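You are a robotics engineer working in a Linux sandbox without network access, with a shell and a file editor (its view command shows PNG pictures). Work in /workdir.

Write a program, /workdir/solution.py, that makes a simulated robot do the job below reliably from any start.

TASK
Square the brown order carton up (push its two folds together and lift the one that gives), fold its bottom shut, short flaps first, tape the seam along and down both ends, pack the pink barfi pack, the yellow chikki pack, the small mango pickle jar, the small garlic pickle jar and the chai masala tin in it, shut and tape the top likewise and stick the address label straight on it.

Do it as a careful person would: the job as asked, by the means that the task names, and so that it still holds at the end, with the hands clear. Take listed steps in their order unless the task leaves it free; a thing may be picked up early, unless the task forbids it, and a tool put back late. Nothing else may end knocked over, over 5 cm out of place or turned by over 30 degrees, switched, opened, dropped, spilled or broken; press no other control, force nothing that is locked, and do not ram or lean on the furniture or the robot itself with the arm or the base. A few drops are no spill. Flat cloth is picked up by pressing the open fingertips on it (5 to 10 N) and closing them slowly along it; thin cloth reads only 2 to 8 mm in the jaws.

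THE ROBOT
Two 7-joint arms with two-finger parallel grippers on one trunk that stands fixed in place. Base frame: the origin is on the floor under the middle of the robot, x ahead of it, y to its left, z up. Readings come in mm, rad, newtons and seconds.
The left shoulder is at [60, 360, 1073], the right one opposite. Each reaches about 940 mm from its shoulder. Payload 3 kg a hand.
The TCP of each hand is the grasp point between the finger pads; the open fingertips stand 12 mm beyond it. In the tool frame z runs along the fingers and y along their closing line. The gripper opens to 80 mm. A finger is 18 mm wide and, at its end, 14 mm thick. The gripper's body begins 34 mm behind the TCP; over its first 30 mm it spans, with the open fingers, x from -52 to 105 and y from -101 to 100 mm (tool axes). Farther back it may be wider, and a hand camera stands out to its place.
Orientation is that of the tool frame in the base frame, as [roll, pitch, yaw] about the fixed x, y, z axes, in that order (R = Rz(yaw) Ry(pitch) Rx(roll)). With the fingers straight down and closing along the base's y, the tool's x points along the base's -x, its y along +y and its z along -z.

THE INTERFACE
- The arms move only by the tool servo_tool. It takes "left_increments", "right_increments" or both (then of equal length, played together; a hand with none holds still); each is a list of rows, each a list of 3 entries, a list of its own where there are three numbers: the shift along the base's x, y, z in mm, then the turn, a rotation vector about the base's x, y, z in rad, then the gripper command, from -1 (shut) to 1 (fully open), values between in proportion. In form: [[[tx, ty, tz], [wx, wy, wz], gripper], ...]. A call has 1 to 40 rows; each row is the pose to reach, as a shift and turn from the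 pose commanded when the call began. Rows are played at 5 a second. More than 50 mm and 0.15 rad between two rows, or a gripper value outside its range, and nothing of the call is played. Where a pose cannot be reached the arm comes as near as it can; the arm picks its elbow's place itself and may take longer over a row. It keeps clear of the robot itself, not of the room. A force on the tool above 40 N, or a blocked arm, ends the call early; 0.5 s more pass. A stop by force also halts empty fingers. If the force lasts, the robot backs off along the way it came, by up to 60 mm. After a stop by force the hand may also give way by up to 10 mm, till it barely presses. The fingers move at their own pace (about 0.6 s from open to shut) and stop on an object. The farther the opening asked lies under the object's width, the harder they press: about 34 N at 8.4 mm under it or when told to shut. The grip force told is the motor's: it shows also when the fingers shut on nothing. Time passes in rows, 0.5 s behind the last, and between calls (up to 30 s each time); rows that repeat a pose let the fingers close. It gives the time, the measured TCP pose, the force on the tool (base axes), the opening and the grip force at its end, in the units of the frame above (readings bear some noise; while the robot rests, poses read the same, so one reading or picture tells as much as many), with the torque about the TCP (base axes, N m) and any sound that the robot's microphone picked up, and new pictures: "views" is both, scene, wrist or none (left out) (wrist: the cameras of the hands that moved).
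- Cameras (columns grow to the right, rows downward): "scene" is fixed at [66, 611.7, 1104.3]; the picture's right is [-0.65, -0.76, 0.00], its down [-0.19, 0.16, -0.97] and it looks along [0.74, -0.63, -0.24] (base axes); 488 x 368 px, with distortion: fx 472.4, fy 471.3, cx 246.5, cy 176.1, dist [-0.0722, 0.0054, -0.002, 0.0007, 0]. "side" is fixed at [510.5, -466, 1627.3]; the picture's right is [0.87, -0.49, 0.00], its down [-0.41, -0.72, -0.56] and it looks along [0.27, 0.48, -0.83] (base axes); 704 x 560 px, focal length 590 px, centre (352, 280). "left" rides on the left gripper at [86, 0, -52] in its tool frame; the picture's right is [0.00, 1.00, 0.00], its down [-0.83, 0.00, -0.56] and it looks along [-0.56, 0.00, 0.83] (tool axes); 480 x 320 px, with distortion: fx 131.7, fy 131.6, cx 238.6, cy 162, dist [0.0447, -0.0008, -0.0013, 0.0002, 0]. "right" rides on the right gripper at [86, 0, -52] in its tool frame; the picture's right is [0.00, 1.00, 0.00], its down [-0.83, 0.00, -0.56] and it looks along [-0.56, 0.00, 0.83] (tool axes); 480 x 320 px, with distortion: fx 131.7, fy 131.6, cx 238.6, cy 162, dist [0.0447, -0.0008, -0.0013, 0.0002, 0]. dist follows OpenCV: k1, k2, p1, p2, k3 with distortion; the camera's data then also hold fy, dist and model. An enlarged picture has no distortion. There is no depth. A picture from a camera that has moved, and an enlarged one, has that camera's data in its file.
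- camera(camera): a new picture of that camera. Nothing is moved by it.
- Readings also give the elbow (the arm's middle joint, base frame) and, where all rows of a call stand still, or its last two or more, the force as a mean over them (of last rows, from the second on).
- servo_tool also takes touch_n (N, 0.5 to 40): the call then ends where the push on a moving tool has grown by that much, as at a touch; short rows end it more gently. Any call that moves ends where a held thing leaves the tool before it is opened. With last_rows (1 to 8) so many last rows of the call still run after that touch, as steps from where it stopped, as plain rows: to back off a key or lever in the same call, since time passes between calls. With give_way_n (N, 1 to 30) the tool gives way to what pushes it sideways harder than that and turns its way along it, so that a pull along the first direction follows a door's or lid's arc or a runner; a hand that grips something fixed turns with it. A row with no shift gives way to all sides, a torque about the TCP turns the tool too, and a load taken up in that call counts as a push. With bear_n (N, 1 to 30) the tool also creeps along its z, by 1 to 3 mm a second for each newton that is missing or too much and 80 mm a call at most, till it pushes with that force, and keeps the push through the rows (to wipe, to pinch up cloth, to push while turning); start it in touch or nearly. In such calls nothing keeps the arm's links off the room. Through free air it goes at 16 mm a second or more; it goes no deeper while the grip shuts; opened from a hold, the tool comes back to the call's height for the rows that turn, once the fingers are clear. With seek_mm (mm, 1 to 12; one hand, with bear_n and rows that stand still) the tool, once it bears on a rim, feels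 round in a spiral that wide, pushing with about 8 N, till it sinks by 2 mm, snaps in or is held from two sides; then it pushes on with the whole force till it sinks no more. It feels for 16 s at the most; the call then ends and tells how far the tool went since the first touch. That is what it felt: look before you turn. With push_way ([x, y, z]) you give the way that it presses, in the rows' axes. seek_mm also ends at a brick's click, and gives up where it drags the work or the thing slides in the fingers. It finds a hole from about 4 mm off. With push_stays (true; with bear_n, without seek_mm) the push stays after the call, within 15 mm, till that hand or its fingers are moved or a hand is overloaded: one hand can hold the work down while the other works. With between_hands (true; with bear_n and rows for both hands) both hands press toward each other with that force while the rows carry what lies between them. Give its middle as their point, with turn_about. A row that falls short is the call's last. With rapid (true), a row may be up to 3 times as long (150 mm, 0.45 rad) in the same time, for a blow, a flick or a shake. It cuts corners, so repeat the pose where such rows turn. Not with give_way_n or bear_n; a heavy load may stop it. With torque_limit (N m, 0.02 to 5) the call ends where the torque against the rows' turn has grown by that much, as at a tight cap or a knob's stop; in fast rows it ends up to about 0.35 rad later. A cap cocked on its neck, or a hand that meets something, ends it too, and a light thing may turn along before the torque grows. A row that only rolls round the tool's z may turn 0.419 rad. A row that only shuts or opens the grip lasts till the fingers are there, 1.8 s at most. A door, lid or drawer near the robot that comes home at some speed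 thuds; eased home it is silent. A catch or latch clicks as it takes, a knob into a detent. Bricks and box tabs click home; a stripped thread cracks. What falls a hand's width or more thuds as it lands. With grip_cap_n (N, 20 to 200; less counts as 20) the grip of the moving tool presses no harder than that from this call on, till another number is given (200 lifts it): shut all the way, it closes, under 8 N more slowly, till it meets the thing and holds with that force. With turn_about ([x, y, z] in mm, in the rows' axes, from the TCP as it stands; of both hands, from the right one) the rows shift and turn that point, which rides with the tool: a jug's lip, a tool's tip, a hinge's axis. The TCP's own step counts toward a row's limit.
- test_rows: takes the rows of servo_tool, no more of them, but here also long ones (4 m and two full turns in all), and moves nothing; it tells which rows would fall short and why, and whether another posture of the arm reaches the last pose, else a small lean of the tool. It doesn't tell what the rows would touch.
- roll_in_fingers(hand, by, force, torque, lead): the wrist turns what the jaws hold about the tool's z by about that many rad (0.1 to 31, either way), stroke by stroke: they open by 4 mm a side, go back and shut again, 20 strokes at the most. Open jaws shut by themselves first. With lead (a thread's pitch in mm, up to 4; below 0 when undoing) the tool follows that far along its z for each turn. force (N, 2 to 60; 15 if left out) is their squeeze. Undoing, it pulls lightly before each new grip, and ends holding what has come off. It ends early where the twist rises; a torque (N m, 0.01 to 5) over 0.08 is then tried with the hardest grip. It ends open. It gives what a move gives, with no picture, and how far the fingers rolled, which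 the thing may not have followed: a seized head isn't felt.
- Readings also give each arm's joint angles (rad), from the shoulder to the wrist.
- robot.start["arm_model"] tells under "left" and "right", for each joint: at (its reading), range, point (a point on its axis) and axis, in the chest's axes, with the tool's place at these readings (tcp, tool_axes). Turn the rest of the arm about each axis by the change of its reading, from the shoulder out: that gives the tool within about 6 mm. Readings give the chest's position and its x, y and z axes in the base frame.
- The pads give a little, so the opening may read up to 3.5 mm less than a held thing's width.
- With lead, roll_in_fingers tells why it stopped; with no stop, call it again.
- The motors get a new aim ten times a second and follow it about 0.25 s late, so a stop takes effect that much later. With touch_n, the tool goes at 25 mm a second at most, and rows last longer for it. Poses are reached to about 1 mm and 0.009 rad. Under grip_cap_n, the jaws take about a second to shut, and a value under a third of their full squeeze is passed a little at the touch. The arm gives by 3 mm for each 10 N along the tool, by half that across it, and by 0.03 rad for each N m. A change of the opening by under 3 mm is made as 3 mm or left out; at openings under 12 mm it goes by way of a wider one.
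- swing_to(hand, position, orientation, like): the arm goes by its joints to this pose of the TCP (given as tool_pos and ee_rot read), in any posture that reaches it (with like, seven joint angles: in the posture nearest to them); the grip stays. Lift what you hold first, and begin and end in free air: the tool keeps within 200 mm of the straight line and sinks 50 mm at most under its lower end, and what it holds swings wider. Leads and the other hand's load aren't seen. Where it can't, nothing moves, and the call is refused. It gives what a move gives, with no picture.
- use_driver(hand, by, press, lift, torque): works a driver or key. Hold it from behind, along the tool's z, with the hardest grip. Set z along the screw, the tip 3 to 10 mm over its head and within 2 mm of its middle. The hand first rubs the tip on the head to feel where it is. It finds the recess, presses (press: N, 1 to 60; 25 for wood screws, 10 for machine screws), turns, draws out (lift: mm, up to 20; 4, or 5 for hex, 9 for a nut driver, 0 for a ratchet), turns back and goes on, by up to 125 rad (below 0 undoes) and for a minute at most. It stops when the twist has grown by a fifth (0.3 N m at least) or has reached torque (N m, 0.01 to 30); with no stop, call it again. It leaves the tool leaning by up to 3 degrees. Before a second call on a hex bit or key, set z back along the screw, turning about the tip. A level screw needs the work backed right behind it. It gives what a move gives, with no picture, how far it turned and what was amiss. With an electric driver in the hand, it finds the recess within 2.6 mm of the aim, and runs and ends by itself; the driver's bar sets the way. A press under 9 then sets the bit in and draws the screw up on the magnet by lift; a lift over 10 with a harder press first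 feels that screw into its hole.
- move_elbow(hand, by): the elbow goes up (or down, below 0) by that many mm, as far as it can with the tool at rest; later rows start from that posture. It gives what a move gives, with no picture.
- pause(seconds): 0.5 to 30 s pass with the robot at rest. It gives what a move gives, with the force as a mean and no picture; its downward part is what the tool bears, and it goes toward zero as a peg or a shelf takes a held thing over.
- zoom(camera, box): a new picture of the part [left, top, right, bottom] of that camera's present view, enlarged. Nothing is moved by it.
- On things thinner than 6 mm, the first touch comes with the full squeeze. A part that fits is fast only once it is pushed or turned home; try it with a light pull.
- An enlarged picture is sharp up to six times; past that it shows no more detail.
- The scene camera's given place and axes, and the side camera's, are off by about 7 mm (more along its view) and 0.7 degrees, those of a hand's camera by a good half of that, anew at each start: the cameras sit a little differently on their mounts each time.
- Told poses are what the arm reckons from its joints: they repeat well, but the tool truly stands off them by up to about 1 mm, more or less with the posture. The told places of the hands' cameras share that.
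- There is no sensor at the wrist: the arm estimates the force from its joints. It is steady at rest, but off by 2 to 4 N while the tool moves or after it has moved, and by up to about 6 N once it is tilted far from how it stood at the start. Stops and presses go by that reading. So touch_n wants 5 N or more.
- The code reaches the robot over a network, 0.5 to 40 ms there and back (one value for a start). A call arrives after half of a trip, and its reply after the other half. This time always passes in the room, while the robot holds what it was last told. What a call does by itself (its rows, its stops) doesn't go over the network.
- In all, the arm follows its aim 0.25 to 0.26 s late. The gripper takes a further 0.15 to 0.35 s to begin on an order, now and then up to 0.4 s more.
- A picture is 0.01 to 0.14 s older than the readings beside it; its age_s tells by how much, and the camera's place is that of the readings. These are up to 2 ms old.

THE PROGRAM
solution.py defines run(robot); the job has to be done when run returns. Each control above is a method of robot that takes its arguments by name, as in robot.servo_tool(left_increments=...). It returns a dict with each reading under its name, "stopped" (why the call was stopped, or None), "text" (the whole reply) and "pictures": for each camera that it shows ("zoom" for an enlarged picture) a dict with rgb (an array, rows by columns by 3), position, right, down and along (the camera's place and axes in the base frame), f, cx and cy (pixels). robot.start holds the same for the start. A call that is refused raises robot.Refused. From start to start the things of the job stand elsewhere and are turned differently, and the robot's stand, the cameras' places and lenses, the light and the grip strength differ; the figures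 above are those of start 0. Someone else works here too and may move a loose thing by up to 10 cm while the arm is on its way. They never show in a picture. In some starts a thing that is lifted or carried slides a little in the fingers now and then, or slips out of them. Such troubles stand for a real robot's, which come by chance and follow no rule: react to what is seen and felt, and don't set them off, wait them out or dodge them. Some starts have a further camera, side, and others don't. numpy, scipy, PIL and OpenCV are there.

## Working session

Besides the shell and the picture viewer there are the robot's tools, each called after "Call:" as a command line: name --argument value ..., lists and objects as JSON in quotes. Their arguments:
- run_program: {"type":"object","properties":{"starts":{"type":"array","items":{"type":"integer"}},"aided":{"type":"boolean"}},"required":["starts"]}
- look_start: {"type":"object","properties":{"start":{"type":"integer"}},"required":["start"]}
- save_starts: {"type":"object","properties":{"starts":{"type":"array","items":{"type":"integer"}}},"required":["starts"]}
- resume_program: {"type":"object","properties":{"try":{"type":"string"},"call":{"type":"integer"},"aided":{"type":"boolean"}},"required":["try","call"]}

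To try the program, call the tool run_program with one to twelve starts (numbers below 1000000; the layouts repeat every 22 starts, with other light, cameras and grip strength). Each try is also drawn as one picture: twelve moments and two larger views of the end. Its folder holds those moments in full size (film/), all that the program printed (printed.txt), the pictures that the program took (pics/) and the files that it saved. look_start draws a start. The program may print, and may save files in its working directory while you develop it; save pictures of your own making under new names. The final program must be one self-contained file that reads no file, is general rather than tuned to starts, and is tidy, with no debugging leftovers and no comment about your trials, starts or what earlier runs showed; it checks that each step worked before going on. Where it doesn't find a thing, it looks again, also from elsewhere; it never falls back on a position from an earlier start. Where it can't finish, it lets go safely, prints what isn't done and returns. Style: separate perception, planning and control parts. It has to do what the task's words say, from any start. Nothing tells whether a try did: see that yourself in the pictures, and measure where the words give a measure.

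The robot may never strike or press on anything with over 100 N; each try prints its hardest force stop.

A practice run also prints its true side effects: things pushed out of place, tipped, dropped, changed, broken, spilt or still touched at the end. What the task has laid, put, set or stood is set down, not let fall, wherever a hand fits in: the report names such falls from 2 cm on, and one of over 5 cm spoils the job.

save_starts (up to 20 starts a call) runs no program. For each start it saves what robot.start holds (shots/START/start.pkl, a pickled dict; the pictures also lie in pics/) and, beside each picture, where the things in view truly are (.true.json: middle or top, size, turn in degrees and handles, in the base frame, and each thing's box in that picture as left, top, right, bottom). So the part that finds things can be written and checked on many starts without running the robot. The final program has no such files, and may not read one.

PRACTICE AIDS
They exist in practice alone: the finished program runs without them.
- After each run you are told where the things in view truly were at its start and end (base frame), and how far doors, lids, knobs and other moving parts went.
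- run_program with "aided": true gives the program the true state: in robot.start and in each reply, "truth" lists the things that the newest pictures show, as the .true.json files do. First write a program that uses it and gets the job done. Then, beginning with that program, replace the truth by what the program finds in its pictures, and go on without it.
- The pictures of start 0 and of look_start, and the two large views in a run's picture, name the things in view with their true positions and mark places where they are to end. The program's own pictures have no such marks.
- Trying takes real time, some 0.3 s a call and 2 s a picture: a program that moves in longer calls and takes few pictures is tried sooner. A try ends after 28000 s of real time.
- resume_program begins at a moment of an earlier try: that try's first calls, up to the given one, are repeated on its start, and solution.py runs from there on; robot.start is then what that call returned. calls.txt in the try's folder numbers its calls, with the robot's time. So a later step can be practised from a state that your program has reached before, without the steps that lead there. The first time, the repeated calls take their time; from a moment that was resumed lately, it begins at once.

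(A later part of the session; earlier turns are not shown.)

```bash
cd /workdir; sed -n 1,200p src/f_job.py
```

```text
# ======================================================================= the job

LOW = TABLE + 250                   # goods are carried this high, just over the upright carton's flaps
ATTEMPTS = 7


class Job:
    """The steps of the job. Each ends with a check, and can be begun again after trouble."""

    def __init__(self, robot):
        self.arms = Arms(robot)
        self.goods, self.gun, self.label = job_things()
        self.carton = None
        self.packing = []           # the goods that are still to be packed, each with its slot
        self.held = {}              # by hand: the thing that it has taken, and the pose that puts it back
        self.strays = set()         # things that may be in or on the carton already
        self.gun_home = None
        self.tape_laid = False      # on the seam in hand, and not yet checked
        self.surveys = 0

    def steps(self):
        return [("find the things", self.survey), ("square the carton up", self.square_up),
                ("stand it on its top", self.stand_up), ("fold the bottom's short flaps", self.fold_short_flaps),
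                ("turn it to the work place", self.swing_round), ("fold the bottom's long flaps", self.fold_long_flaps),
                ("tape the bottom", self.tape), ("put the tape gun back", self.return_gun),
                ("tip it on its end", self.tip_on_end), ("stand it upright", self.tip_upright),
                *[("pack the goods", self.pack_next)] * len(self.goods),
                ("fold the top's short flaps", self.fold_short_flaps), ("fold the top's long flaps", self.fold_long_flaps),
                ("tape the top", self.tape), ("put the tape gun back", self.return_gun),
                ("stick the label on", self.stick_label), ("smooth the label", self.smooth_label),
                ("bring the hands clear", lambda: self.arms.rest(*HANDS))]

    def attempt(self, name, step):
        """Does a step, and after trouble sorts things out and begins it again. Returns whether it was done."""
        before = self.carton
        for again in range(ATTEMPTS):
            try:
                if again:
                    self.let_go()
                    self.look_afresh(before)
                step()
                return True
            except (Trouble, self.arms.robot.Refused) as trouble:
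                print(f"Trouble in trying to {name}: {trouble}")
        return False

    def let_go(self):
        """Puts back what the hands still hold, while the carton may yet be held down, and brings both clear."""
        arms = self.arms
        arms.wait(1)
        arms.take_as_aim(HANDS)
        arms.adrift.update(HANDS)
        for hand, (thing, _) in list(self.held.items()):
            if arms.width(hand) < 8:
                del self.held[hand]
                thing.place = Place(*arms.pose(hand).point[:2], thing.place.yaw)
                self.strays.add(thing)
            else:
                with contextlib.suppress(Trouble):
                    arms.lift([hand], CLEAR, step=15)
                self.put_back(hand)
        for hand in HANDS:
            if arms.aim[hand].point[2] < CLEAR - 10:
                with contextlib.suppress(Trouble):
                    arms.grip(hand, min(80, arms.width(hand) + 10))
                    arms.go(hand, arms.aim[hand].shifted(-15 * arms.aim[hand].axes[:, 2]), step=8)
        for hand in HANDS:
            with contextlib.suppress(Trouble):
                arms.lift([hand], CLEAR, step=15)
            try:
                arms.rest(hand)
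            except Trouble:
                if arms.aim[hand].point[2] < LOW:
                    raise
                arms.unwind(hand)

    def put_back(self, hand):
        thing, pose = self.held[hand]
        if thing is self.gun:
            self.arms.go(hand, Pose(vec(650, -400, 1100), pose.axes), step=30)
        self.set_down(hand, pose, 220)

    def set_down(self, hand, pose, height):
        """Brings what a hand holds from that height down to a pose, or till it stands, and lets go of it."""
        arms = self.arms
        way = [over(hand, pose, pose.point[2] + height, share) for share in (1, 0.5)] + [pose.raised(22)]
        arms.go(hand, *(point.opened(0) for point in way), step=25)
        self.release(hand, pose)
        arms.go(hand, arms.aim[hand].raised(70), step=20)

    def release(self, hand, pose):
        """The last bit of the way down is felt, as the thing may have slid in the fingers."""
        self.arms.go(hand, pose.opened(0), step=4, hold=1, touch_n=10)
        self.arms.grip(hand, pose.width)
        del self.held[hand]

    def things(self, but=None):
        """What stands on the table besides the carton."""
        standing = [thing for thing, _ in self.packing] + [self.gun, self.label, feeder_under(self.label)]
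        return [thing for thing in standing if thing is not but]

    def obstacles(self, but=None):
        return self.things(but) + [as_thing(self.carton, self.carton.place)]

    def survey(self):
        views = []
        self.surveys += 1
        for station in survey_stations(30 * (self.surveys - 1)):
            self.arms.play([station], hold=2)
            views += [self.arms.view(hand) for hand in HANDS]
        self.carton = calibrate(views, [self.arms.cameras[hand] for hand in HANDS])
        if self.carton is None:
            raise Trouble("the flat carton isn't to be seen")
        areas = [(thing, Place(760, 280, 0), (230, 190, 84)) for thing in self.goods]
        areas += [(self.gun, Place(780, -470, 0), (180, 180, 40)), (self.label, Place(850, -280, 0), (180, 180, 45))]
        for thing, around, spans in areas:
            thing.place = find_thing(views, thing, around, spans)
            if thing.place is None:
                raise Trouble(f"the {thing.name} isn't to be seen")
        self.packing = plan_packing(self.goods)

    def look(self, hands=HANDS, **expected):
        """Measures the carton, which is expected to have changed as given, and returns the views."""
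        self.carton, views = replace(self.carton, **expected), []
        for station in carton_views(self.carton):
            self.arms.travel({hand: station[hand] for hand in hands}, hold=2)
            views += [self.arms.view(hand) for hand in hands]
            found = find_carton(views, self.carton)
            if found:
                self.carton = found
                return views
        raise Trouble("the carton isn't as expected")

    def look_afresh(self, before):
        """Measures the carton after trouble, when it may be as it was before the step or as it was to become."""
        views = []
        for station in carton_views(self.carton) if self.carton else ():
            self.arms.travel(station, hold=2)
            views += [self.arms.view(hand) for hand in HANDS]
            found = find_carton_among(views, [self.carton, before or self.carton])
            if found:
                self.carton = found
                return
        if views:
            raise Trouble("the carton isn't to be made out")

    def views_of(self, thing, hand, missed, fallen=False):
        views = []
        for pose in thing_views(hand, thing, self.obstacles(but=thing), missed, fallen):
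            self.arms.travel({hand: pose}, LOW, hold=2)
            views.append(self.arms.view(hand))
        return views

    def locate(self, thing, hand):
        """Measures a thing from close by; follows it if it was moved, and looks from higher if it isn't there."""
        missed = 0
        for _ in range(5):
            views, span = self.views_of(thing, hand, missed), 120 + 50 * missed
            place = find_thing(views, thing, thing.place, (span, span, min(48 + 36 * missed, 180)))
            moved = place is None or place.off(thing.place) > 25
            thing.place = place or thing.place
            if not moved:
                return
            missed += place is None
        raise Trouble(f"the {thing.name} isn't to be seen")

    def approach(self, thing, hand, pose, height):
        """Brings a hand to a pose close to a thing, and makes sure that the thing hasn't been moved meanwhile."""
        place = thing.place
        self.arms.travel({hand: pose}, height, hold=2)
        found = find_thing([self.arms.view(hand)], thing, place, (36, 36, 12))
        if found is None or found.off(place) > 8:
            self.locate(thing, hand)
            if thing.place.off(place) > 5:
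                raise Trouble(f"the {thing.name} has been moved")
            self.arms.travel({hand: pose}, height)

    def approach_carton(self, station):
        place = self.carton.place
        self.arms.travel(station, hold=2)
        found = find_carton([self.arms.view(hand) for hand in HANDS], self.carton)
        if found is None or found.place.off(place) > 8:
            self.look()
            if self.carton.place.off(place) > 5:
                raise Trouble("the carton has been moved")
            self.arms.travel(station)

    def descend(self, hand, pose):
        if self.arms.go(hand, pose, step=5, hold=1, touch_n=14):
            raise Trouble("the fingers landed on something")

    def seize(self, thing, hand, pose):
        """Shuts the fingers on a thing, which the pose puts back."""
        width = self.arms.grip(hand, 0)
        if abs(width - np.ptp(thing.shape[0][:, 1])) > 5:
            raise Trouble(f"the {thing.name} isn't in the hand")
        self.held[hand] = thing, pose
```

```bash
cd /workdir; sed -n 500,642p src/f_job.py; sed -n 186,256p src/a_head.py; sed -n 1,104p src/c_find.py
```

```text
                return
        raise Trouble("the tape wasn't cut")

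    def pack_next(self):
        arms, (thing, slot) = self.arms, self.packing[0]
        arms.rest(*HANDS)
        inside = self.look_inside(thing) if thing in self.strays else None
        if inside is None:
            self.take(thing, slot.lean)
            self.set_in(thing, slot)
        elif slot.takes(self.carton, inside):
            self.take_again(thing, slot, inside)
        self.look()
        arms.rest("right")
        if self.look_inside(thing) is None:
            raise Trouble(f"the {thing.name} isn't in the carton")
        del self.packing[0]

    def look_inside(self, thing):
        place = self.carton.place
        self.arms.travel({"left": looking(place.world(0 * Z), place.yaw - 90, 0, 370)}, hold=2)
        return find_packed(self.arms.view("left"), thing, self.carton)

    def take(self, thing, lean):
        """Picks one of the goods up, leaning as its slot asks; where it can't be taken so, it is first moved."""
        others = self.obstacles(but=thing)
        if thing in self.strays:
            self.stand_right(thing)
        self.locate(thing, "left")
        grasp = plan_grasp(thing, others, (lean, *PITCHES))
        if grasp[2] != lean:
            self.move(thing, grasp, 0, lambda place: [grasping(thing, place, 0 if lean else -180, lean)])
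            self.locate(thing, "left")
            grasp = plan_grasp(thing, others, (lean,))
        self.pick(thing, grasping(thing, *grasp))

    def move(self, thing, grasp, yaw, next_poses):
        """Sets one of the goods down, turned to a yaw, at a place where the hand has room for its next poses."""
        others = self.obstacles(but=thing)
        place = plan_stopover(thing, others, yaw, lambda at: [grasping(thing, at, *grasp[1:]), *next_poses(at)])
        if place.off(thing.place) > 10:
            self.pick(thing, grasping(thing, *grasp))
            self.set_down("left", grasping(thing, place, *grasp[1:]), 60)
            thing.place = place

    def make_out(self, thing):
        """Finds one of the goods that has fallen, however it lies. Returns whether it is the right way up."""
        missed = 0
        for _ in range(5):
            views = self.views_of(thing, "left", missed, fallen=True)
            found, before = find_fallen(views, thing, 180 + 60 * missed), thing.place
            missed += found is None
            if found:
                thing.shape, thing.place = found.shape, replace(found.place, yaw=wrap(found.place.yaw, 180))
                if np.linalg.norm(found.place.xy - before.xy) < 30:
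                    return lid_is_up(views[0], thing) if thing.is_round else not thing.is_tipped
        raise Trouble(f"the {thing.name} isn't to be seen")

    def stand_right(self, thing):
        """Gets one of the goods that fell beside the carton free, and the right way up."""
        x, y, _ = self.carton.place.local(thing.place.world(0 * Z))
        thing.place = replace(self.carton.place.shifted(x, max(y, 135)), yaw=thing.place.yaw)
        for _ in range(7):
            upright, others = self.make_out(thing), self.obstacles(but=thing)
            try:
                grasp = plan_grasp(thing, others, PITCHES)
            except Trouble:
                self.pull_free(thing)
                continue
            if upright:
                self.strays.remove(thing)
                return
            self.move(thing, grasp, 45, lambda place: tumbling(thing, place))
            self.tumble(thing)
        raise Trouble(f"the {thing.name} can't be stood up")

    def pull_free(self, thing):
        arms, (start, end) = self.arms, plan_pull(thing, self.obstacles(but=thing))
        arms.travel({"left": start.raised(30)}, LOW)
        arms.go("left", start.raised(-6), step=3, hold=1, touch_n=8)
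        drawn = arms.aim["left"].shifted(end.point - start.point)
        arms.go("left", drawn, step=6, hold=1)
        arms.go("left", drawn.raised(40), step=15)
        thing.place = Place(*(thing.place.xy + (end.point - start.point)[:2]), thing.place.yaw)

    def tumble(self, thing):
        arms, (start, *way, end) = self.arms, tumbling(thing, thing.place)
        arms.travel({"left": start.raised(60)}, LOW)
        self.descend("left", start)
        self.seize(thing, "left", start)
        arms.go("left", *(pose.opened(0) for pose in way), step=15, turn=6)
        self.release("left", end)
        arms.go("left", arms.aim["left"].raised(60), step=15)

    def pick(self, thing, pose):
        self.approach(thing, "left", pose.raised(60), TABLE + 130)
        self.descend("left", pose)
        self.seize(thing, "left", pose)
        self.arms.go("left", pose.raised(60).opened(0), step=20)

    def take_again(self, thing, slot, place):
        """One of the goods that fell into its slot is lifted a little and set down properly."""
        arms, carton = self.arms, self.carton
        x, z = np.clip(carton.place.local(place.world(0 * Z))[0], -17, 17), slot.height(thing)
        way = slot.way_in(carton)
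        arms.travel({"left": way[0].opened(80)}, LOW)
        arms.go("left", *way[1:], slot.pose(carton, x, z + 40), step=12)
        self.descend("left", slot.pose(carton, x, z + BOARD))
        free = plan_stopover(thing, self.obstacles(but=thing), 0, lambda at: [grasping(thing, at, -180)])
        self.seize(thing, "left", grasping(thing, free, -180))
        arms.go("left", slot.pose(carton, x, z + 22), step=8)
        self.lower_in(thing, slot)

    def set_in(self, thing, slot):
        """It comes in over the middle of the left wall, where the hand can get at it again if it falls."""
        way = slot.way_in(self.carton)
        self.arms.travel({"left": way[0].shifted((150 - slot.y) * self.carton.place.axes[:, 1])}, LOW, step=30)
        self.arms.go("left", way[0], step=30)
        self.arms.go("left", *way[1:], step=12)
        self.lower_in(thing, slot)

    def lower_in(self, thing, slot):
        arms, carton, z = self.arms, self.carton, slot.height(thing)
        arms.go("left", slot.pose(carton, slot.x, z + 20), step=12)
        self.strays.add(thing)
        self.release("left", slot.pose(carton, slot.x, z, thing.size[1] + 12))
        if slot.x:
            self.push_to_end(thing, slot, z)
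        arms.go("left", slot.pose(carton, 0, 100), slot.way_in(carton)[0], step=20)

    def push_to_end(self, thing, slot, z):
        """The shut fingers get behind the thing and push it on; where the hand fills the carton, they open."""
        arms, carton, way = self.arms, self.carton, np.sign(slot.x)
        arms.go("left", slot.pose(carton, slot.x, z + 24), step=10)
        arms.grip("left", 0)
        slot = replace(slot, lean=6 * (slot.side < 0))      # keeps the forearm off the right flap
        arms.go("left", *(slot.pose(carton, -28 * way, z + up, roll=12 * way) for up in (24, 11)), step=8, hold=1)
        arms.go("left", slot.pose(carton, -17 * way, z + 8), slot.pose(carton, -10 * way, z), slot.pose(carton, slot.x, z),
                step=6, hold=1)
        widest = 2 * (HALF_LONG - thing.size[1] - 2 - abs(slot.x) - 14)
        arms.go("left", *(slot.pose(carton, slot.x, z, width) for width in np.linspace(12, widest, 6)), hold=2)
        arms.go("left", slot.pose(carton, slot.x / 2, z + 5, 30), step=6)


@dataclass(eq=False)
class Thing:
    """A rigid thing on the table: convex parts in its own frame, and the colour it is known by."""
    name: str
    colour: str
    shape: list
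    place: Place = None

    @property
    def size(self):
        return np.ptp(np.vstack(self.shape), axis=0)

    @property
    def is_round(self):
        return len(self.shape[0]) > 8 and np.isclose(*self.size[:2])

    @property
    def is_tipped(self):
        """Each of the goods should stand on its broadest face."""
        return self.size[2] > min(self.size)

    @property
    def is_gun(self):
        return len(self.shape) > 1

    def parts(self):
        return [self.place.world(part) for part in self.shape]


def cuboid(length, width, height):
    return block((-length / 2, length / 2), (-width / 2, width / 2), (0, height))


def pack(name, colour, *size):
    return Thing(name, colour, [cuboid(*size)])


def jar(name, colour, height):
    return Thing(name, colour, [drum(0, 0, 27, (0, height))])


def job_things():
    """The goods in the order of packing, the tape gun (about its grip point) and the label."""
    goods = [jar("mango pickle jar", "orange", 43), jar("chai masala tin", "green", 42),
             pack("barfi pack", "pink", 100, 55, 36), pack("chikki pack", "yellow", 90, 50, 30),
             jar("garlic pickle jar", "red", 43)]
    gun = Thing("tape gun", "red", [block((-105, 26), (-11, 11), (18, 40)), drum(84, 27, 54, (5, 53)),
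                                    drum(190, -33, 12, (2, 56), 12)])
    label = Thing("address label", "white", [block((-57, 57), (-38, 38), (74.8, 75))])
    return goods, gun, label


def lies(thing):
    """One of the goods as it should stand, and in the other ways that it can lie."""
    low, middle, high = sorted(thing.size.round(3))
    if len(thing.shape[0]) > 8:
        standing = drum(0, 0, high / 2, (0, low))
        shapes = standing, standing[:, ::-1] + vec(-low, 0, high) / 2
    else:
        shapes = cuboid(high, middle, low), cuboid(low, middle, high), cuboid(high, low, middle)
    return [replace(thing, shape=[shape]) for shape in shapes]


def overturned(gun):
    """The tape gun with its side plate up."""
    return replace(gun, colour="grey", shape=[part * (1, -1, -1) + 56 * Z for part in gun.shape])


def feeder_under(label):
    return Thing("label feeder", "dark", [block((-33, 85), (-60, 60), (0, 75))], label.place)


def evidence(views, colour, points):
    """How well points show a colour, as the mean over the views that hold them."""
    total, count = 0.0, 0.0
    for view in views:
        pixels = view.project(points)
        held = view.holds(pixels)
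        total, count = total + held * view.read(view.shows(colour), pixels), count + held
    return total / np.maximum(count, 1)


def search(views, marks, around, spans, step, turn):
    """The place near a given one where the marks, (colour, points, weight) each, are seen best."""
    for steps in ((step, step, turn), (step / 3, step / 3, turn / 3)):
        xs, ys, yaws = (np.arange(-int(span / s), int(span / s) + 1) * s for span, s in zip(spans, steps))
        shifts = block(xs, ys, [0])
        scores = np.array([sum(weight * evidence(views, colour, around.shifted(yaw=yaw).world(points) + shifts[:, None]).mean(axis=1)
                               for colour, points, weight in marks) for yaw in yaws])
        scores -= 1e-4 * (np.linalg.norm(shifts, axis=1) + np.abs(yaws)[:, None])
        i, j = np.unravel_index(np.argmax(scores), scores.shape)
        around = Place(*(around.xy + shifts[j, :2]), around.yaw + yaws[i])
        spans = (step, step, min(turn, spans[2]))
    return around, scores[i, j]


def border(half_x, half_y, height, count=4):
    """Points along a level rectangle."""
    along = np.linspace(-1, 1, count)
    return np.unique(np.vstack([block(along, (-1, 1), [1]), block((-1, 1), along, [1])]), axis=0) * (half_x, half_y, height)


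def marks_of(thing):
    """Where a thing shows its colour from above, and where beside it that colour ends."""
    top = np.vstack(thing.shape)[:, 2].max()
    if thing.is_gun:
        handle = [("red", block(np.linspace(-100, -10, 6), [0], [40]), 0.3), ("red", block((-90, -50), (-32, 32), [40]), -0.25)]
        if thing.colour == "grey":
            plate = np.vstack([block((15, 65, 110), (-35, 8), [top]), [(145, 5, top), (175, 22, top)]])
            return handle + [("grey", plate, 0.4), ("grey", block((20, 160), (-65, 50), [0]), -0.4),
                             ("orange", drum(84, -27, 46, [51], 12)[7:12], 0.25), ("red", block((74, 94), [-54], [51]), 0.1)]
        hub = drum(84, 27, 28, [53], 8)
        return handle + [("red", hub, 0.4), ("grey", hub, -0.4), ("orange", drum(84, 27, 46, [53], 8), 0.35)]
    if thing.is_round:
        return [(thing.colour, np.vstack([drum(0, 0, r, [top], 8) for r in (13, 22)]), 1.0),
                (thing.colour, drum(0, 0, 42, [top], 12), -1.0)]
    x, y = thing.size[:2] / 2
    return [(thing.colour, border(x - 5, y - 5, top, 5), 1.0), (thing.colour, border(x + 12, y + 12, top, 5), -0.8)]


def find_thing(views, thing, around, spans):
    """The place of a thing within the spans (x, y, yaw) about a place, or None."""
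    spans = (*spans[:2], 0 if thing.is_round else spans[2])
    place, score = search(views, marks_of(thing), around, spans, 12, 12)
    if score < (0.7 if thing.is_gun and len(views) > 1 else 0.3):       # half a gun looks alike on either side
        return None
    matched, found = fit_thing(views, replace(thing, place=place), (8, 8, 6 if spans[2] else 0.1), (8, 4, 2))
    return found.place if matched > 0.35 else None


def fit_thing(views, thing, spread, reaches):
    """The share of a thing's outline that can be matched near its place, and the thing as it then lies."""
    colours = ("white", "not white") if thing.colour == "white" else ("not table", "table")
    values, errors, matched = fit_outline(lambda v: replace(thing, place=Place(*v)).parts(),
                                          (*thing.place.xy, thing.place.yaw), spread, views, *colours, 5, reaches)
    place = Place(*values[:2], thing.place.yaw if thing.is_round else values[2])
    return matched * (errors[:2].max() < 2), replace(thing, place=place)


def find_fallen(views, thing, span):
    """One of the goods as it lies after a fall, so far from its place at the most; or None."""
    spots = [search(views, marks_of(lie), thing.place, (span, span, 0 if lie.is_round else 84), 12, 12) for lie in lies(thing)]
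    spot, score = max(spots, key=lambda spot: spot[1])
    if score < 0.2:
        return None
    guesses = [replace(lie, place=replace(spot, yaw=turn)) for lie in lies(thing)
               for turn in ((thing.place.yaw,) if lie.is_round else range(-90, 90, 30))]
    matched, found = max((fit_thing(views, guess, (15, 15, 15), (16, 8, 4, 2)) for guess in guesses), key=lambda fit: fit[0])
    return found if matched > 0.35 else None


def lid_is_up(view, jar):
    """A lid bears pale print; a jar's bottom doesn't."""
    spots = block(np.arange(-18, 19), np.arange(-18, 19), [jar.size[2]])
    pixels = view.project(jar.place.world(spots[np.hypot(*spots.T[:2]) < 19]))
    weakest = view.read(view.rgb, pixels).min(axis=1) + 4
    return np.percentile(weakest, 97) > 1.6 * np.median(weakest)


def find_packed(view, thing, carton):
    """The place of one of the goods on the carton's floor, or None. Its colour is told from that of the card round it."""
    walls = view.project(carton.place.world(border(HALF_LONG, HALF_WIDE, 50, 9)))
    inside = cv2.fillConvexPoly(np.zeros(view.light.shape, np.float32), cv2.convexHull(walls.astype(np.int32)), 1)
    card = unit(np.median(view.tint[inside > 0], axis=0))
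    along, across = view.tint @ card, view.tint @ (-card[1], card[0])
    hue, (low, high) = np.degrees(np.arctan2(across, along)), HUE_FROM_CARD[thing.colour]
    unlike = ramp(np.hypot(across, np.maximum(along - 0.62, 0)), 0.06, 0.11)
    vivid = ramp(np.hypot(along, across) / COLOURS[thing.colour][1][0], 0.6, 0.75)
    view.maps[thing.colour] = (inside * unlike * vivid * (hue > low) * (hue < high)).astype(np.float32)
    lifted = replace(thing, shape=[part + 2 * BOARD * Z for part in thing.shape])
    place, score = search([view], marks_of(lifted), carton.place.shifted(yaw=90), (126, 108, 0 if thing.is_round else 84), 9, 12)
    return place if score > 0.58 else None
```

```bash
cd /workdir; sed -n 1,142p src/d_plan.py; sed -n 296,394p src/d_plan.py; cat dev/x10.py; cat dev/ff.sh
```

```text
# ====================================================================== planning
# A station is a dict of poses, by hand, that are to be reached at the same time.

TIPS = (0, 0, 12)                   # the fingertips in the tool frame
LENS = (86, 0, -52)                 # the hand's camera
SNUG = 21                           # so far along the tape gun's handle, a finger lies against its roll
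ROLLER = (SNUG - 190, -33, -2)      # the gun's roller when it is held there
DOWN = frame(-Z, -X)                # fingers down, camera toward the robot
CAMERA_LEFT, CAMERA_RIGHT = rot(Z, -90) @ DOWN, rot(Z, 90) @ DOWN
TABLE_TOP = Place(0, 0, 0)
REST = {"left": TABLE_TOP.pose((520, 300, 340), CAMERA_LEFT), "right": TABLE_TOP.pose((520, -380, 340), CAMERA_RIGHT)}
POSTURE = {hand: vec(0.1 * side, -0.27, 0, 2.33, 0, 1.07, -1.55) for hand, side in SIDE.items()}
LANE = 29.5                         # how far off the seam a hand fits in the carton, camera and all
LABEL_ASIDE = -43                   # the label goes beside the seam
BUTT = -88                          # so far along it, the handle's end is held
PITCHES = (0, 15, 22, 30, 36)       # of the fingers that take one of the goods
PEEL = 38                           # pitch of the fingers that take the label
HAND_BODY = np.vstack([
    block((-19, 0, 19), np.linspace(-100, 100, 15), (-34, -58, -83, -108)),
    block((-52, -29), (-17, 17), (-44, -80)),
    [(x, y, z) for x, z in ((100, -51), (113, -70), (93, -84), (80, -64)) for y in (-12, 12)],
    drum(0, 0, 45, (-110, -145, -180, -215, -250), 12)])


def hand_points(pose):
    half = (80 if pose.width is None else pose.width) / 2
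    fingers = [(x, side * (half + y), z) for side in (-1, 1) for x in (-9, 9)
               for y, z in ((0, 12), (14, 12), (14, -6), (26, -25))]
    return np.vstack([fingers, HAND_BODY]) @ pose.axes.T + pose.point


def footprint(carton, place):
    half = carton.panels().reshape(-1, 3).max(axis=0)
    return place.world(border(half[0], half[1], 0, 15))


def as_thing(carton, place):
    """The carton at a place as one solid block."""
    corners = carton.panels().reshape(-1, 3)
    half, height = corners.max(axis=0), np.ptp(corners[:, 2])
    return Thing("carton", "card", [block((-half[0], half[0]), (-half[1], half[1]), (0, height))], place)


def clearance(points, things):
    """Least distance from points to the things, each part of which counts as a solid column."""
    points, least = points[points[:, 2] < TABLE + 300], 100.0
    for thing in things if len(points) else ():
        local = thing.place.local(points)
        for part in thing.shape:
            low, high = part.min(axis=0), part.max(axis=0)
            away, half = np.abs(local - (low + high) / 2)[:, :2], (high - low)[:2] / 2
            if len(part) > 8:
                beside = np.linalg.norm(away, axis=1) - half[0]
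            else:
                beside = (away - half).max(axis=1)
            least = min(least, np.maximum(beside, local[:, 2] - high[2]).min())
    return least


def reach_to_spare(hand, pose):
    """How much farther the arm could stretch."""
    fingers = pose.axes[:, 2]
    wrist = pose.point - 207 * fingers - vec(60, 360 * SIDE[hand], 1073)
    return 700 - np.linalg.norm(wrist - 88 * unit(wrist - fingers * (wrist @ fingers)))


def within_reach(hand, pose, spare=20):
    """The pose, drawn back toward the robot as far as the arm needs."""
    while reach_to_spare(hand, pose) < spare:
        pose = pose.shifted(-5 * X)
    return pose


def over(hand, pose, height, share=1):
    """The pose raised by a share of the way to a height, and drawn back if the arm needs that."""
    rise = share * (height - pose.point[2])
    return within_reach(hand, pose.raised(rise), 5) if rise > 0 else pose


def room(stations, things):
    """The least that is to spare at these stations, in reach or to the things."""
    poses = [entry for station in stations for entry in station.items()]
    return min(min(reach_to_spare(*entry) for entry in poses) + 5,
               clearance(np.vstack([hand_points(pose) for _, pose in poses]), things))


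def choose(options, room_of, enough=10):
    """The first option that has room enough, else the one with the most."""
    best, most = None, -np.inf
    for option in options:
        spare = room_of(option)
        if spare >= enough:
            return option
        if spare > most:
            best, most = option, spare
    if most < 0:
        raise Trouble("there is no room for the hands")
    return best


def places(xs, ys, yaws, near):
    """A grid of places, those nearest to a given one first."""
    return sorted((Place(*values) for values in block(xs, ys, yaws)), key=near.off)


def looking(target, heading, back, height):
    """The pose from which the camera sees a target along a heading, from so far back and so high over it."""
    place = Place(target[0], target[1], heading)
    pitch = np.degrees(np.arctan2(back, height)) - 17
    return place.pose((-back, 0, target[2] - TABLE + height), rot(Y, -pitch) @ DOWN, about=LENS)


def survey_stations(higher):
    """Views of the whole table from both hands."""
    spots = (((600, 280, 320, 0), (600, -60, 290, 0)), ((690, 300, 320, -90), (700, -60, 220, 170)),
             ((680, 120, 260, -90), (690, -230, 260, 90)), ((700, -20, 220, -180), (650, -400, 310, 0)),
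             ((600, 0, 290, 0), (790, -330, 310, 0)))
    return [{hand: TABLE_TOP.pose(spot[:3], rot(Z, spot[3]) @ DOWN).raised(higher) for hand, spot in zip(HANDS, pair)}
            for pair in spots]


def carton_views(carton):
    """Stations from which both hands see the carton: the usual one, then others."""
    top = np.vstack(carton.parts())[:, 2].max()
    middle = vec(*carton.place.xy, (TABLE + top) / 2)
    height = max(top + 200, TABLE + 330) - middle[2]
    return [{hand: within_reach(hand, looking(middle, heading + turn, 230, height + lift))
             for hand, heading in zip(HANDS, (-76, 99))} for turn, lift in ((0, 0), (25, 40), (-15, 80))]


def thing_views(hand, thing, others, missed=0, fallen=False):
    """Poses from which a hand sees a thing; they are higher and from other sides after each time that it was missed."""
    corners = np.vstack(thing.parts())
    top = vec(*(corners.min(axis=0) + corners.max(axis=0))[:2] / 2, corners[:, 2].max())
    sights = {"tape gun": ((0, 120, 220), (70, 90, 220)), "address label": ((0, 160, 170), (50, 140, 190))}.get(
        thing.name, ((180, 0, 200), (-35, 130, 150), (-150, 130, 150))[:3 if missed or fallen else 1])
    poses = [looking(top, heading, back, height + 45 * missed) for heading, back, height in sights]
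    return [choose((within_reach(hand, pose.raised(up)) for up in range(0, 200, 15)),
                   lambda pose: clearance(hand_points(pose), others), 20) for pose in poses]



def grip_height(thing):
    return max(thing.size[2] - 18, thing.size[2] / 2) + TIPS[2]


def grasping(thing, place, turn, pitch=0, offset=0):
    """The left hand about one of the goods at a place: turned about the vertical, then pitched away from the robot."""
    return place.pose((offset, 0, grip_height(thing)), rot(Y, -pitch) @ rot(Z, turn) @ DOWN, thing.size[1] + 22)


def plan_grasp(thing, others, pitches):
    """How to take one of the goods, with the first of the pitches that does: place, turn, pitch and offset."""
    if thing.is_round:
        options = [(replace(thing.place, yaw=yaw), turn, pitch, 0) for pitch in pitches
                   for yaw in (0, -30, 30, -60, 60, -90, -115) for turn in ((0,) if pitch else (-180, 0))]
    else:
        place = replace(thing.place, yaw=wrap(thing.place.yaw + 35, 180) - 35)
        options = [(place, turn, pitch, offset) for pitch in pitches
                   for offset in ((0, -15) if pitch and thing.size[0] > 80 else (0,)) for turn in (-180, 0)]

    def room_for(option):
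        pose = grasping(thing, *option)
        return min(room([{"left": pose}, {"left": pose.raised(60)}], others), hand_points(pose)[:, 2].min() - TABLE)

    return choose(options, room_for, 8)


def plan_stopover(thing, others, yaw, poses_at):
    """A free place on the table for one of the goods, with room for the poses that the left hand is to take there."""
    def room_at(place):
        outline_points = place.world(border(max(thing.size[[0, 2]]) / 2, thing.size[1] / 2, 0, 6))
        return min(room([{"left": pose} for pose in poses_at(place)], others), clearance(outline_points, others))

    return choose(places(np.arange(620, 801, 20), np.arange(180, 461, 20), (yaw,), replace(thing.place, x=760)), room_at, 14)


def tumbling(thing, place):
    """The left hand's way that takes one of the goods by an upper edge, and sets it down turned by a quarter."""
    length, width, height = thing.size
    back, down = (side / 2 if np.isclose(side, width) else min(side / 3, 22) for side in (length, height))
    first, last, high = back - length / 2, height / 2 - down, max(length, height) + 15
    spots = ((first, height - down, 57), (first, high, 57), (last, high, -33), (last, length - back + 20, -33),
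             (last, length - back, -33))
    return [place.pose((x, 0, z), rot(Y, -pitch) @ rot(Z, -180) @ DOWN, width + 22) for x, z, pitch in spots]


def plan_pull(thing, others):
    """The shut fingertips on one of the goods that is hemmed in, and where they draw it."""
    def way(heading):
        place = replace(thing.place, yaw=heading)
        return [place.pose((x, 0, thing.size[2]), rot(Y, -36) @ DOWN, 0, TIPS) for x in (0, -70)]

    def room_for(heading):
        start, end = way(heading)
        moved = np.vstack(thing.parts()) + end.point - start.point
        return min(room([{"left": start}, {"left": end}], others), clearance(moved, others) - 30)

    return way(choose((-110, -80, -140, -50, -20, 10, 40), room_for, 8))


@dataclass
class Slot:
    """Where one of the goods is set down in the carton; one set down off the middle is pushed to that end."""
    x: float
    side: int                       # 1 left of the seam, -1 right of it
    lean: float = 0

    @property
    def y(self):
        return self.side * (LANE + 52 * (1 - cosd(self.lean)) + 44 * sind(self.lean))

    def pose(self, carton, x, z, width=None, roll=0, inward=0):
        axes = rot(Y, roll) @ rot(X, self.side * self.lean) @ (CAMERA_RIGHT if self.side > 0 else CAMERA_LEFT)
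        return carton.place.pose((x, self.y - self.side * inward, z), axes, width)

    def height(self, thing):
        """Of the hand when the thing stands; the short flaps don't cover the middle of the floor."""
        return grip_height(thing) + (2 * BOARD if self.x else BOARD + 1)

    def takes(self, carton, place):
        """Whether a thing at that place in the carton can be gripped as in this slot."""
        x, y, _ = carton.place.local(place.world(0 * Z))
        return abs(x) < 28 and abs(y - self.y) < 14 and abs(wrap(place.yaw - carton.place.yaw - 90, 180)) < 15

    def way_in(self, carton):
        """Down between the flaps, swerving so that neither side of the hand lands on an edge."""
        swerves = ((250, -6), (155, -6), (135, 4), (100, 0)) if self.lean else ((250, 8), (138, 8), (120, 0))
        return [self.pose(carton, 0, z, inward=inward) for z, inward in swerves]


def plan_packing(goods):
    """The goods in order, each with its slot: two jars at the near end, the barfi at the far one, the rest between."""
    jars = sorted((thing for thing in goods if thing.is_round), key=lambda thing: -thing.place.x)
    packs = sorted((thing for thing in goods if not thing.is_round), key=lambda thing: -thing.size[0])
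    return list(zip(jars[:2] + packs + jars[2:],
                    (Slot(-17, -1), Slot(-17, 1), Slot(17, 1), Slot(0, 1), Slot(0, -1, 20))))


DROPS=((0,96),(0,108),(0,112),(0,104),(0,80))
def experiment(j):
    a=j.arms; a.rest(*HANDS)
    for x,y in DROPS:
        thing,slot=j.packing[0]; c=j.carton
        j.take(thing,slot.lean)
        p=slot.way_in(c)[0]; q=lambda yy:replace(p,point=c.place.world((x,yy,250)))
        a.travel({'left':q(y)},LOW,step=30,hold=2)
        try: a.grip('left',80)
        except Trouble as t: LOG('!!',t)
        a.wait(2); a.grip('left',0); j.let_go(); j.look_afresh(c); j.mark(10+5-len(j.packing)); LOG('== dropped',thing.name,a.robot.n)
        try: j.pack_next()
        except Trouble as t: LOG('!!',t); return
grep "== \|find_fallen\|find_packed\|!!\|plan_pull\|plan_stop\|tumble\|pull_free\|stopped\|heard" /workdir/runs/$1*/log.txt | sed 's/array//g; s/  */ /g; s/| pics.*//; s/find_fallen .*->/FF/; s/\.0,/,/g' | cut -c1-${2:-150} | head -${3:-70}
```

```bash
cd /workdir/dev; cat harness.py | head -120; sh ff.sh 101 170 60; ls ../runs/101_start27/pics | tail -50 | tr '\n' ' '
```

```text
# ---- dev harness
import pickle, time as _time, traceback
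np.set_printoptions(precision=1, suppress=True, linewidth=250)
_CLS={c.__name__:c for c in (Pose,Place,Carton,Thing,Camera,Slot)}
_CONST={'LYING':LYING,'STANDING':STANDING,'ON_END':ON_END}
def freeze(o,seen):
    for k,v in _CONST.items():
        if o is v: return ('@const',k)
    if type(o).__name__ in _CLS:
        if isinstance(o,Thing):
            if id(o) in seen: return ('@ref',id(o))
            seen.add(id(o))
        return ('@obj',type(o).__name__,id(o),{k:freeze(v,seen) for k,v in o.__dict__.items()})
    if isinstance(o,(list,tuple,set)): return ('@'+type(o).__name__,[freeze(v,seen) for v in o])
    if isinstance(o,dict): return {k:freeze(v,seen) for k,v in o.items()}
    return o
def thaw(o,seen):
    if isinstance(o,dict): return {k:thaw(v,seen) for k,v in o.items()}
    if isinstance(o,tuple):
        if o[0]=='@const': return _CONST[o[1]]
        if o[0]=='@ref': return seen[o[1]]
        if o[0]=='@obj':
            x=object.__new__(_CLS[o[1]]); seen[o[2]]=x; x.__dict__.update(thaw(o[3],seen)); return x
        return {'@list':list,'@set':set,'@tuple':tuple}[o[0]](thaw(v,seen) for v in o[1])
    return o
def LOG(*a):
    with open('log.txt','a') as f: print(*a,file=f)
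def DUMP(name,o):
    with open(name,'ab') as f: pickle.dump(o,f)
class Spy:
    def __init__(s,r): s.r=r; s.n=0; s.start=r.start; s.t=0; s.T={}; s.Refused=r.Refused
    def __getattr__(s,k):
        def call(**kw):
            r=getattr(s.r,k)(**kw); s.n+=1; s.t=r.get('time_s',s.t)
            if k in('camera','zoom'):
                T=r.get('truth') or []; T=T['things'] if isinstance(T,dict) else T
                for p in r['pictures'].values(): p['call']=s.n; p['T']={t['name']:t for t in T}; s.T.update(p['T'])
                return r
            st=[f.name for f in traceback.extract_stack() if f.name not in('call','play','go','<module>','run','attempt','wrapped')][-3:]
            o=f"#{s.n} t{s.t:.0f} {'>'.join(st[-2:])}"
            for h in HANDS:
                if h+'_increments' in kw or k!='servo_tool':
                    o+=f" {h[0]}{np.array(r[h+'_tool_pos'])} F{np.array(r[h+'_force'])} w{r[h+'_width']}"+(f" g{r[h+'_grasp_force']}" if 'grip' in st else '')
                    if h=='right' and 15<r['right_width']<36 and r['right_grasp_force']>10: o+=f" M{r['right_wrist_torque']}"
            ex=[l for l in r['text'].split('\n') if not l.startswith(('time_s','left_','right_','chest','stops so far')) and 'joints allow' not in l]
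            LOG(o,' '.join(ex)[:260]); DUMP('q.pk',(s.n,st,r['left_joint angles'],r['right_joint angles']))
            return r
        return call
_View=View.__init__
def _vi(s,picture,camera): _View(s,picture,camera); s.call=picture.get('call'); s.T=picture.get('T',{})
View.__init__=_vi
def tcarton(T):
    o=[]
    for n,t in T.items():
        n=n.replace('brown order carton','C')
        if n=='C': o.append(f"C{t['centre']}y{t['yaw']}t{t['tilt']}")
        elif n=='C inside': o.append(f"in{t['top']}y{t['yaw']}")
        elif 'now' in t and abs(t['now'])>1.5: o.append(f"{''.join(w[0] if i!=1 else w[:2] for i,w in enumerate(n[2:].split()))}={t['now']:.0f}")
    return ' '.join(o)
def fmt(o):
    if isinstance(o,Place): return f"({o.x:.1f},{o.y:.1f},{o.yaw:.1f})"
    if isinstance(o,Carton): return f"{fmt(o.place)} skew{o.skew:.1f} {np.asarray(o.upper)}"
    if isinstance(o,Thing): return o.name+(f' {o.size.round()}{fmt(o.place)}' if o.name!='tape gun' and o.place else '')
    if isinstance(o,Pose): return str(o.point.round())
    if isinstance(o,(tuple,list)): return '['+' '.join(map(fmt,o))+']'
    return str(o)
def watch(name):
    f=globals()[name]
    def wrapped(*a,**k):
        t0=_time.process_time(); VS=a[0] if isinstance(a[0],list) else [a[0]]; cams=[(v.call,v.camera.mount.copy(),v.camera.cast) for v in VS] if name[:4] in('find','cali') else None
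        before=freeze(list(a[1:]),set()); r=f(*a,**k); dt=_time.process_time()-t0
        if cams:
            T={}
            for v in VS: T.update(v.T)
            DUMP('seen.pk',(name,cams,before,freeze(r,set()),T)); tr=''
            if name in('find_carton','calibrate','find_carton_among'): tr=tcarton(T)
            elif isinstance(a[1],Thing): tr=' '.join(f"{t.get('centre')}y{t.get('yaw')}t{t.get('tilt')}" for n,t in T.items() if a[1].name in n)
            LOG(f"  {name} {fmt(a[1]) if isinstance(a[1],Thing) else ''} -> {fmt(r)} | {tr} | pics {[c[0] for c in cams][-4:]} {dt:.1f}s")
        else: LOG(f"  {name} -> {fmt(r)} {dt:.1f}s")
        return r
    globals()[name]=wrapped
for _n in [n for n in list(globals()) if n.startswith(('plan_','find_')) and n!='find_edges']+['calibrate']: watch(_n)
class Stop(BaseException): pass
_run=run; _Job=Job
def run(robot):
    spy=Spy(robot)
    class J(_Job):
        def __init__(s,r):
            _Job.__init__(s,r); s.first=0
            if RESUME:
                spy.n,s.first,d,a=pickle.loads(RESUME); seen={}; s.__dict__.update(thaw(d,seen)); s.arms.__dict__.update(thaw(a,seen))
        def mark(s,i):
            seen=set(); DUMP('state.pk',(spy.n,i,freeze({k:v for k,v in s.__dict__.items() if k not in('arms','first')},seen),freeze({k:v for k,v in s.arms.__dict__.items() if k not in('robot','reply')},seen)))
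        def steps(s):
            if 'experiment' in globals():
                s.arms.aim={h:s.arms.pose(h) for h in HANDS}; s.index=s.first; experiment(s); raise Stop()
            def wrap_(i,name,f):
                def g():
                    if i>=UNTIL: raise Stop()
                    s.index=i; s.mark(i); LOG(f'== {i} {name} #{spy.n} t{spy.t:.0f}')
                    try: f()
                    except Trouble as t:
                        LOG('!!',t)
                        if HALT: print('TROUBLE',name,spy.n,t); raise Stop()
                        raise
                    if i in (7,21): zoom_at(s.arms,s.carton.place.world((-90,0,s.carton.top-40)),55)
                return g
            return [(n,wrap_(i,n,f)) for i,(n,f) in enumerate(_Job.steps(s))][s.first:]
    made=[]
    globals()['Job']=lambda r:(made.append(J(r)),made[0])[1]
    try: _run(spy)
    except Stop:
        if getattr(made[0],'index',0)==UNTIL-1: made[0].mark(UNTIL)
    LOG(f'== end #{spy.n} t{spy.t:.0f}')
def zoom_at(a,p,size=60,cam='scene'):
    v=View(a.robot.camera(camera=cam)['pictures'][cam],Camera()); u=v.project(p)
    a.robot.zoom(camera=cam,box=[int(u[0]-size),int(u[1]-size),int(u[0]+size),int(u[1]+size)])
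#225 t557 experiment>grip l[698.5 26.5 989.6] F[-0.3 2.1 -0.7] w79.8 g0.1 heard: thud
== dropped chai masala tin 237
 find_packed chai masala tin [54. 54. 42.](698.5,26.5,-0.0) -> None | [717, 67, 761.0]y-21.0t180 
 FF chai masala tin [54. 54. 42.](717.2,66.5,-0.0) | [717, 67, 761.0]y-21.0t180 
 plan_stopover -> (660,460,45.0) 0.3s
#259 t624 tumble>travel l[659.9 460.2 827.8] F[-0.9 2. 1.3] w75.8 
#260 t627 tumble>descend l[660.1 460.2 767.4] F[-0.3 0.6 4. ] w75.8 
#262 t634 stand_right>tumble l[664.6 464.6 786.6] F[ 0.4 1.9 -4.4] w52.7 
#263 t636 tumble>release l[665. 464.3 767. ] F[-0.5 1. -3.1] w52.7 
#265 t639 stand_right>tumble l[664.5 464.6 826.8] F[ 0.1 0.9 -4.5] w75.6 
 FF chai masala tin [42. 54. 54.](666.2,455.8,46.1) | [664, 457, 767.0]y135.0t90 
 plan_stopover -> (660,460,45.0) 0.3s
#276 t662 tumble>travel l[660.9 450.6 827.2] F[0.4 1.1 1.4] w75.6 
#277 t665 tumble>descend l[660.9 451.3 766.2] F[1.1 2.4 1.5] w75.6 
#279 t671 stand_right>tumble l[665.9 456.2 787.1] F[ 1.7 1.3 -1.7] w52.9 
#280 t673 tumble>release l[665.8 456.4 768.2] F[ 1.2 2.5 -0.7] w52.9 
#282 t676 stand_right>tumble l[665.7 456.1 827.3] F[ 1.5 0.2 -4.9] w75.8 
 FF chai masala tin [54. 54. 42.](667.4,456.7,46.1) | [666, 457, 761.0]y121.0t0 
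 plan_stopover -> (660,460,45.0) 0.1s
#293 t698 tumble>travel l[667.2 457.3 827.3] F[-0.9 1.2 0.9] w75.8 
#294 t701 tumble>descend l[667.1 456.8 767.5] F[1. 1.1 1.6] w75.8 
#296 t707 stand_right>tumble l[672.2 461.3 786.9] F[-0.5 0.5 -3.2] w52.7 
#297 t709 tumble>release l[672. 461.8 766.3] F[ 0.9 1.9 -1.4] w52.7 
#299 t712 stand_right>tumble l[672.2 462.1 826.9] F[ 1.4 0.1 -4.6] w75.6 
 FF chai masala tin [42. 54. 54.](671.6,454.3,46.7) | [670, 456, 767.0]y136.0t90 
 plan_stopover -> (660,460,45.0) 0.3s
!! the chai masala tin isn't in the hand
== end #312 t738
252_right.json 252_right.png 256_left.json 256_left.png 258_left.json 258_left.png 276_left.json 276_left.png 277_right.json 277_right.png 280_left.json 280_left.png 282_left.json 282_left.png 285_left.json 285_left.png 289_left.json 289_left.png 291_left.json 291_left.png 310_left.json 310_left.png 313_left.json 313_left.png 316_left.json 316_left.png 328_left.json 328_left.png 331_left.json 331_left.png 334_left.json 334_left.png 346_left.json 346_left.png 349_left.json 349_left.png 352_left.json 352_left.png 354_left.json 354_left.png 
```

```bash
cd /workdir/dev; tail -22 ../runs/101_start27/log.txt | cut -c1-200; cat mont.py | head -30; cat lib.py | head -40
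```

```text
#293 t698 tumble>travel l[667.2 457.3 827.3] F[-0.9  1.2  0.9] w75.8 
#294 t701 tumble>descend l[667.1 456.8 767.5] F[1.  1.1 1.6] w75.8 
#295 t703 seize>grip l[667.2 456.9 767.4] F[1.2 1.  1.5] w52.7 g43.7 
#296 t707 stand_right>tumble l[672.2 461.3 786.9] F[-0.5  0.5 -3.2] w52.7 
#297 t709 tumble>release l[672.  461.8 766.3] F[ 0.9  1.9 -1.4] w52.7 
#298 t711 release>grip l[672.  461.8 766.2] F[ 0.8  2.  -0.8] w75.6 g0.1 
#299 t712 stand_right>tumble l[672.2 462.1 826.9] F[ 1.4  0.1 -4.6] w75.6 
#300 t714 travel>lift l[672.3 462.3 989.2] F[ 0.8  2.8 -1.1] w75.6 
#301 t718 views_of>travel l[600.1 456.2 906.6] F[1.1 1.4 1.9] w75.6 
#303 t719 travel>lift l[600.2 457.7 989.4] F[-0.3 -2.4 -2.6] w75.6 
#304 t724 views_of>travel l[642.2 474.3 918.6] F[ 0.4  0.9 -0.1] w75.6 
#306 t725 travel>lift l[642.2 474.1 989.5] F[ 0.8  0.5 -1.8] w75.6 
#307 t729 views_of>travel l[693.4 472.  918.7] F[ 0.9 -0.3  1.5] w75.6 
  find_fallen chai masala tin [54. 54. 42.](667.4,456.7,46.1) -> chai masala tin [42. 54. 54.](671.6,454.3,46.7) | [670.0, 456.0, 767.0]y136.0t90 | pics [302, 305, 308] 0.6s
  plan_grasp -> [(671.6,454.3,46.7) -180 0 0] 0.0s
  plan_stopover -> (660.0,460.0,45.0) 0.3s
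#309 t732 approach>travel l[671.5 454.9 847.4] F[ 2.7 -0.4  1.2] w75.6 
  find_thing chai masala tin [42. 54. 54.](671.6,454.3,46.7) -> (669.8,453.6,46.4) | [670.0, 456.0, 767.0]y136.0t90 | pics [310] 0.0s
#311 t735 pick>descend l[671.2 454.7 787.7] F[1.3 0.7 1.1] w75.6 
#312 t738 seize>grip l[671.8 454.7 789.7] F[-1.   0.8  4.2] w47.2 g44.0 
!! the chai masala tin isn't in the hand
== end #312 t738
import sys,glob,cv2,numpy as np
# usage: mont.py run cols width pattern/indices
run=sorted(glob.glob('/workdir/runs/*'))[-1] if sys.argv[1]=='-' else glob.glob(f'/workdir/runs/{sys.argv[1]}*')[0]
cols=int(sys.argv[2]); W=int(sys.argv[3])
fs=sorted(f for f in glob.glob(run+'/pics/*.png') if not f.split('/')[-1].startswith('000'))
if len(sys.argv)>4:
    a=sys.argv[4]
    if a.startswith('film'): 
        fs=sorted(glob.glob(run+'/film/*.*g')); 
        if len(sys.argv)>5: fs=[fs[int(i)] for i in sys.argv[5].split(',')]
    elif ':' in a: fs=eval(f'fs[{a}]')
    elif a[0].isalpha(): fs=[f for f in fs if a in f.split('/')[-1]]
    else: fs=[fs[int(i)] for i in a.split(',')]
ims=[]
for f in fs:
    im=cv2.imread(f); im=cv2.resize(im,(W,int(W*im.shape[0]/im.shape[1])),interpolation=cv2.INTER_AREA if W<im.shape[1] else cv2.INTER_CUBIC)
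    cv2.putText(im,f.split('/')[-1][:-4],(3,14),0,.5,(0,255,255),1); ims.append(im)
rows=[]
for i in range(0,len(ims),cols):
    r=ims[i:i+cols]; H=max(x.shape[0] for x in r)
    r=[np.pad(x,((0,H-x.shape[0]),(0,0),(0,0))) for x in r]+[np.zeros((H,W,3),np.uint8)]*(cols-len(r))
    rows.append(np.hstack(r))
cv2.imwrite('/tmp/a.png',np.vstack(rows)); print(run,len(fs))
TZ=740.
def clamp_pose(h,c,M,half,tau,off=V(0,0,0)):
    """M: rotation of the grip frame (x=-camera side, y=squeeze axis to left)"""
    s=1 if h=='left' else -1; t=np.radians(tau)
    R=frame(-s*Y*np.cos(t)+X*np.sin(t),x=-X)
    return (c+M@(off+s*Y*(half+12*np.cos(t)+9*abs(np.sin(t)))),M@R)
def both(f): return dict(left=f('left'),right=f('right'))
def show(b,c,size=600,cam='scene',*k):
    b.zoom_at(cam,c,size); T=b.truth; T=T['things'] if isinstance(T,dict) else T
    o=[]
    for t in T:
        n=t['name'].replace('brown order carton','C')
        if n=='C': o.append(f"C{t['centre']} yaw{t['yaw']} tilt{t['tilt']}")
        elif n=='C inside': o.append(f"in{t['top']} yaw{t['yaw']}")
        elif 'now' in t and abs(t['now'])>1.5: o.append(f"{''.join(w[0] if i!=1 else w[:2] for i,w in enumerate(n[2:].split()))}={t['now']:.0f}")
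        elif any(x in n for x in k): o.append(f"{n} {t.get('centre')} yaw{t.get('yaw')} tilt{t.get('tilt')}")
    print('   T:',' '.join(o)); return {t['name']:t for t in T}
```

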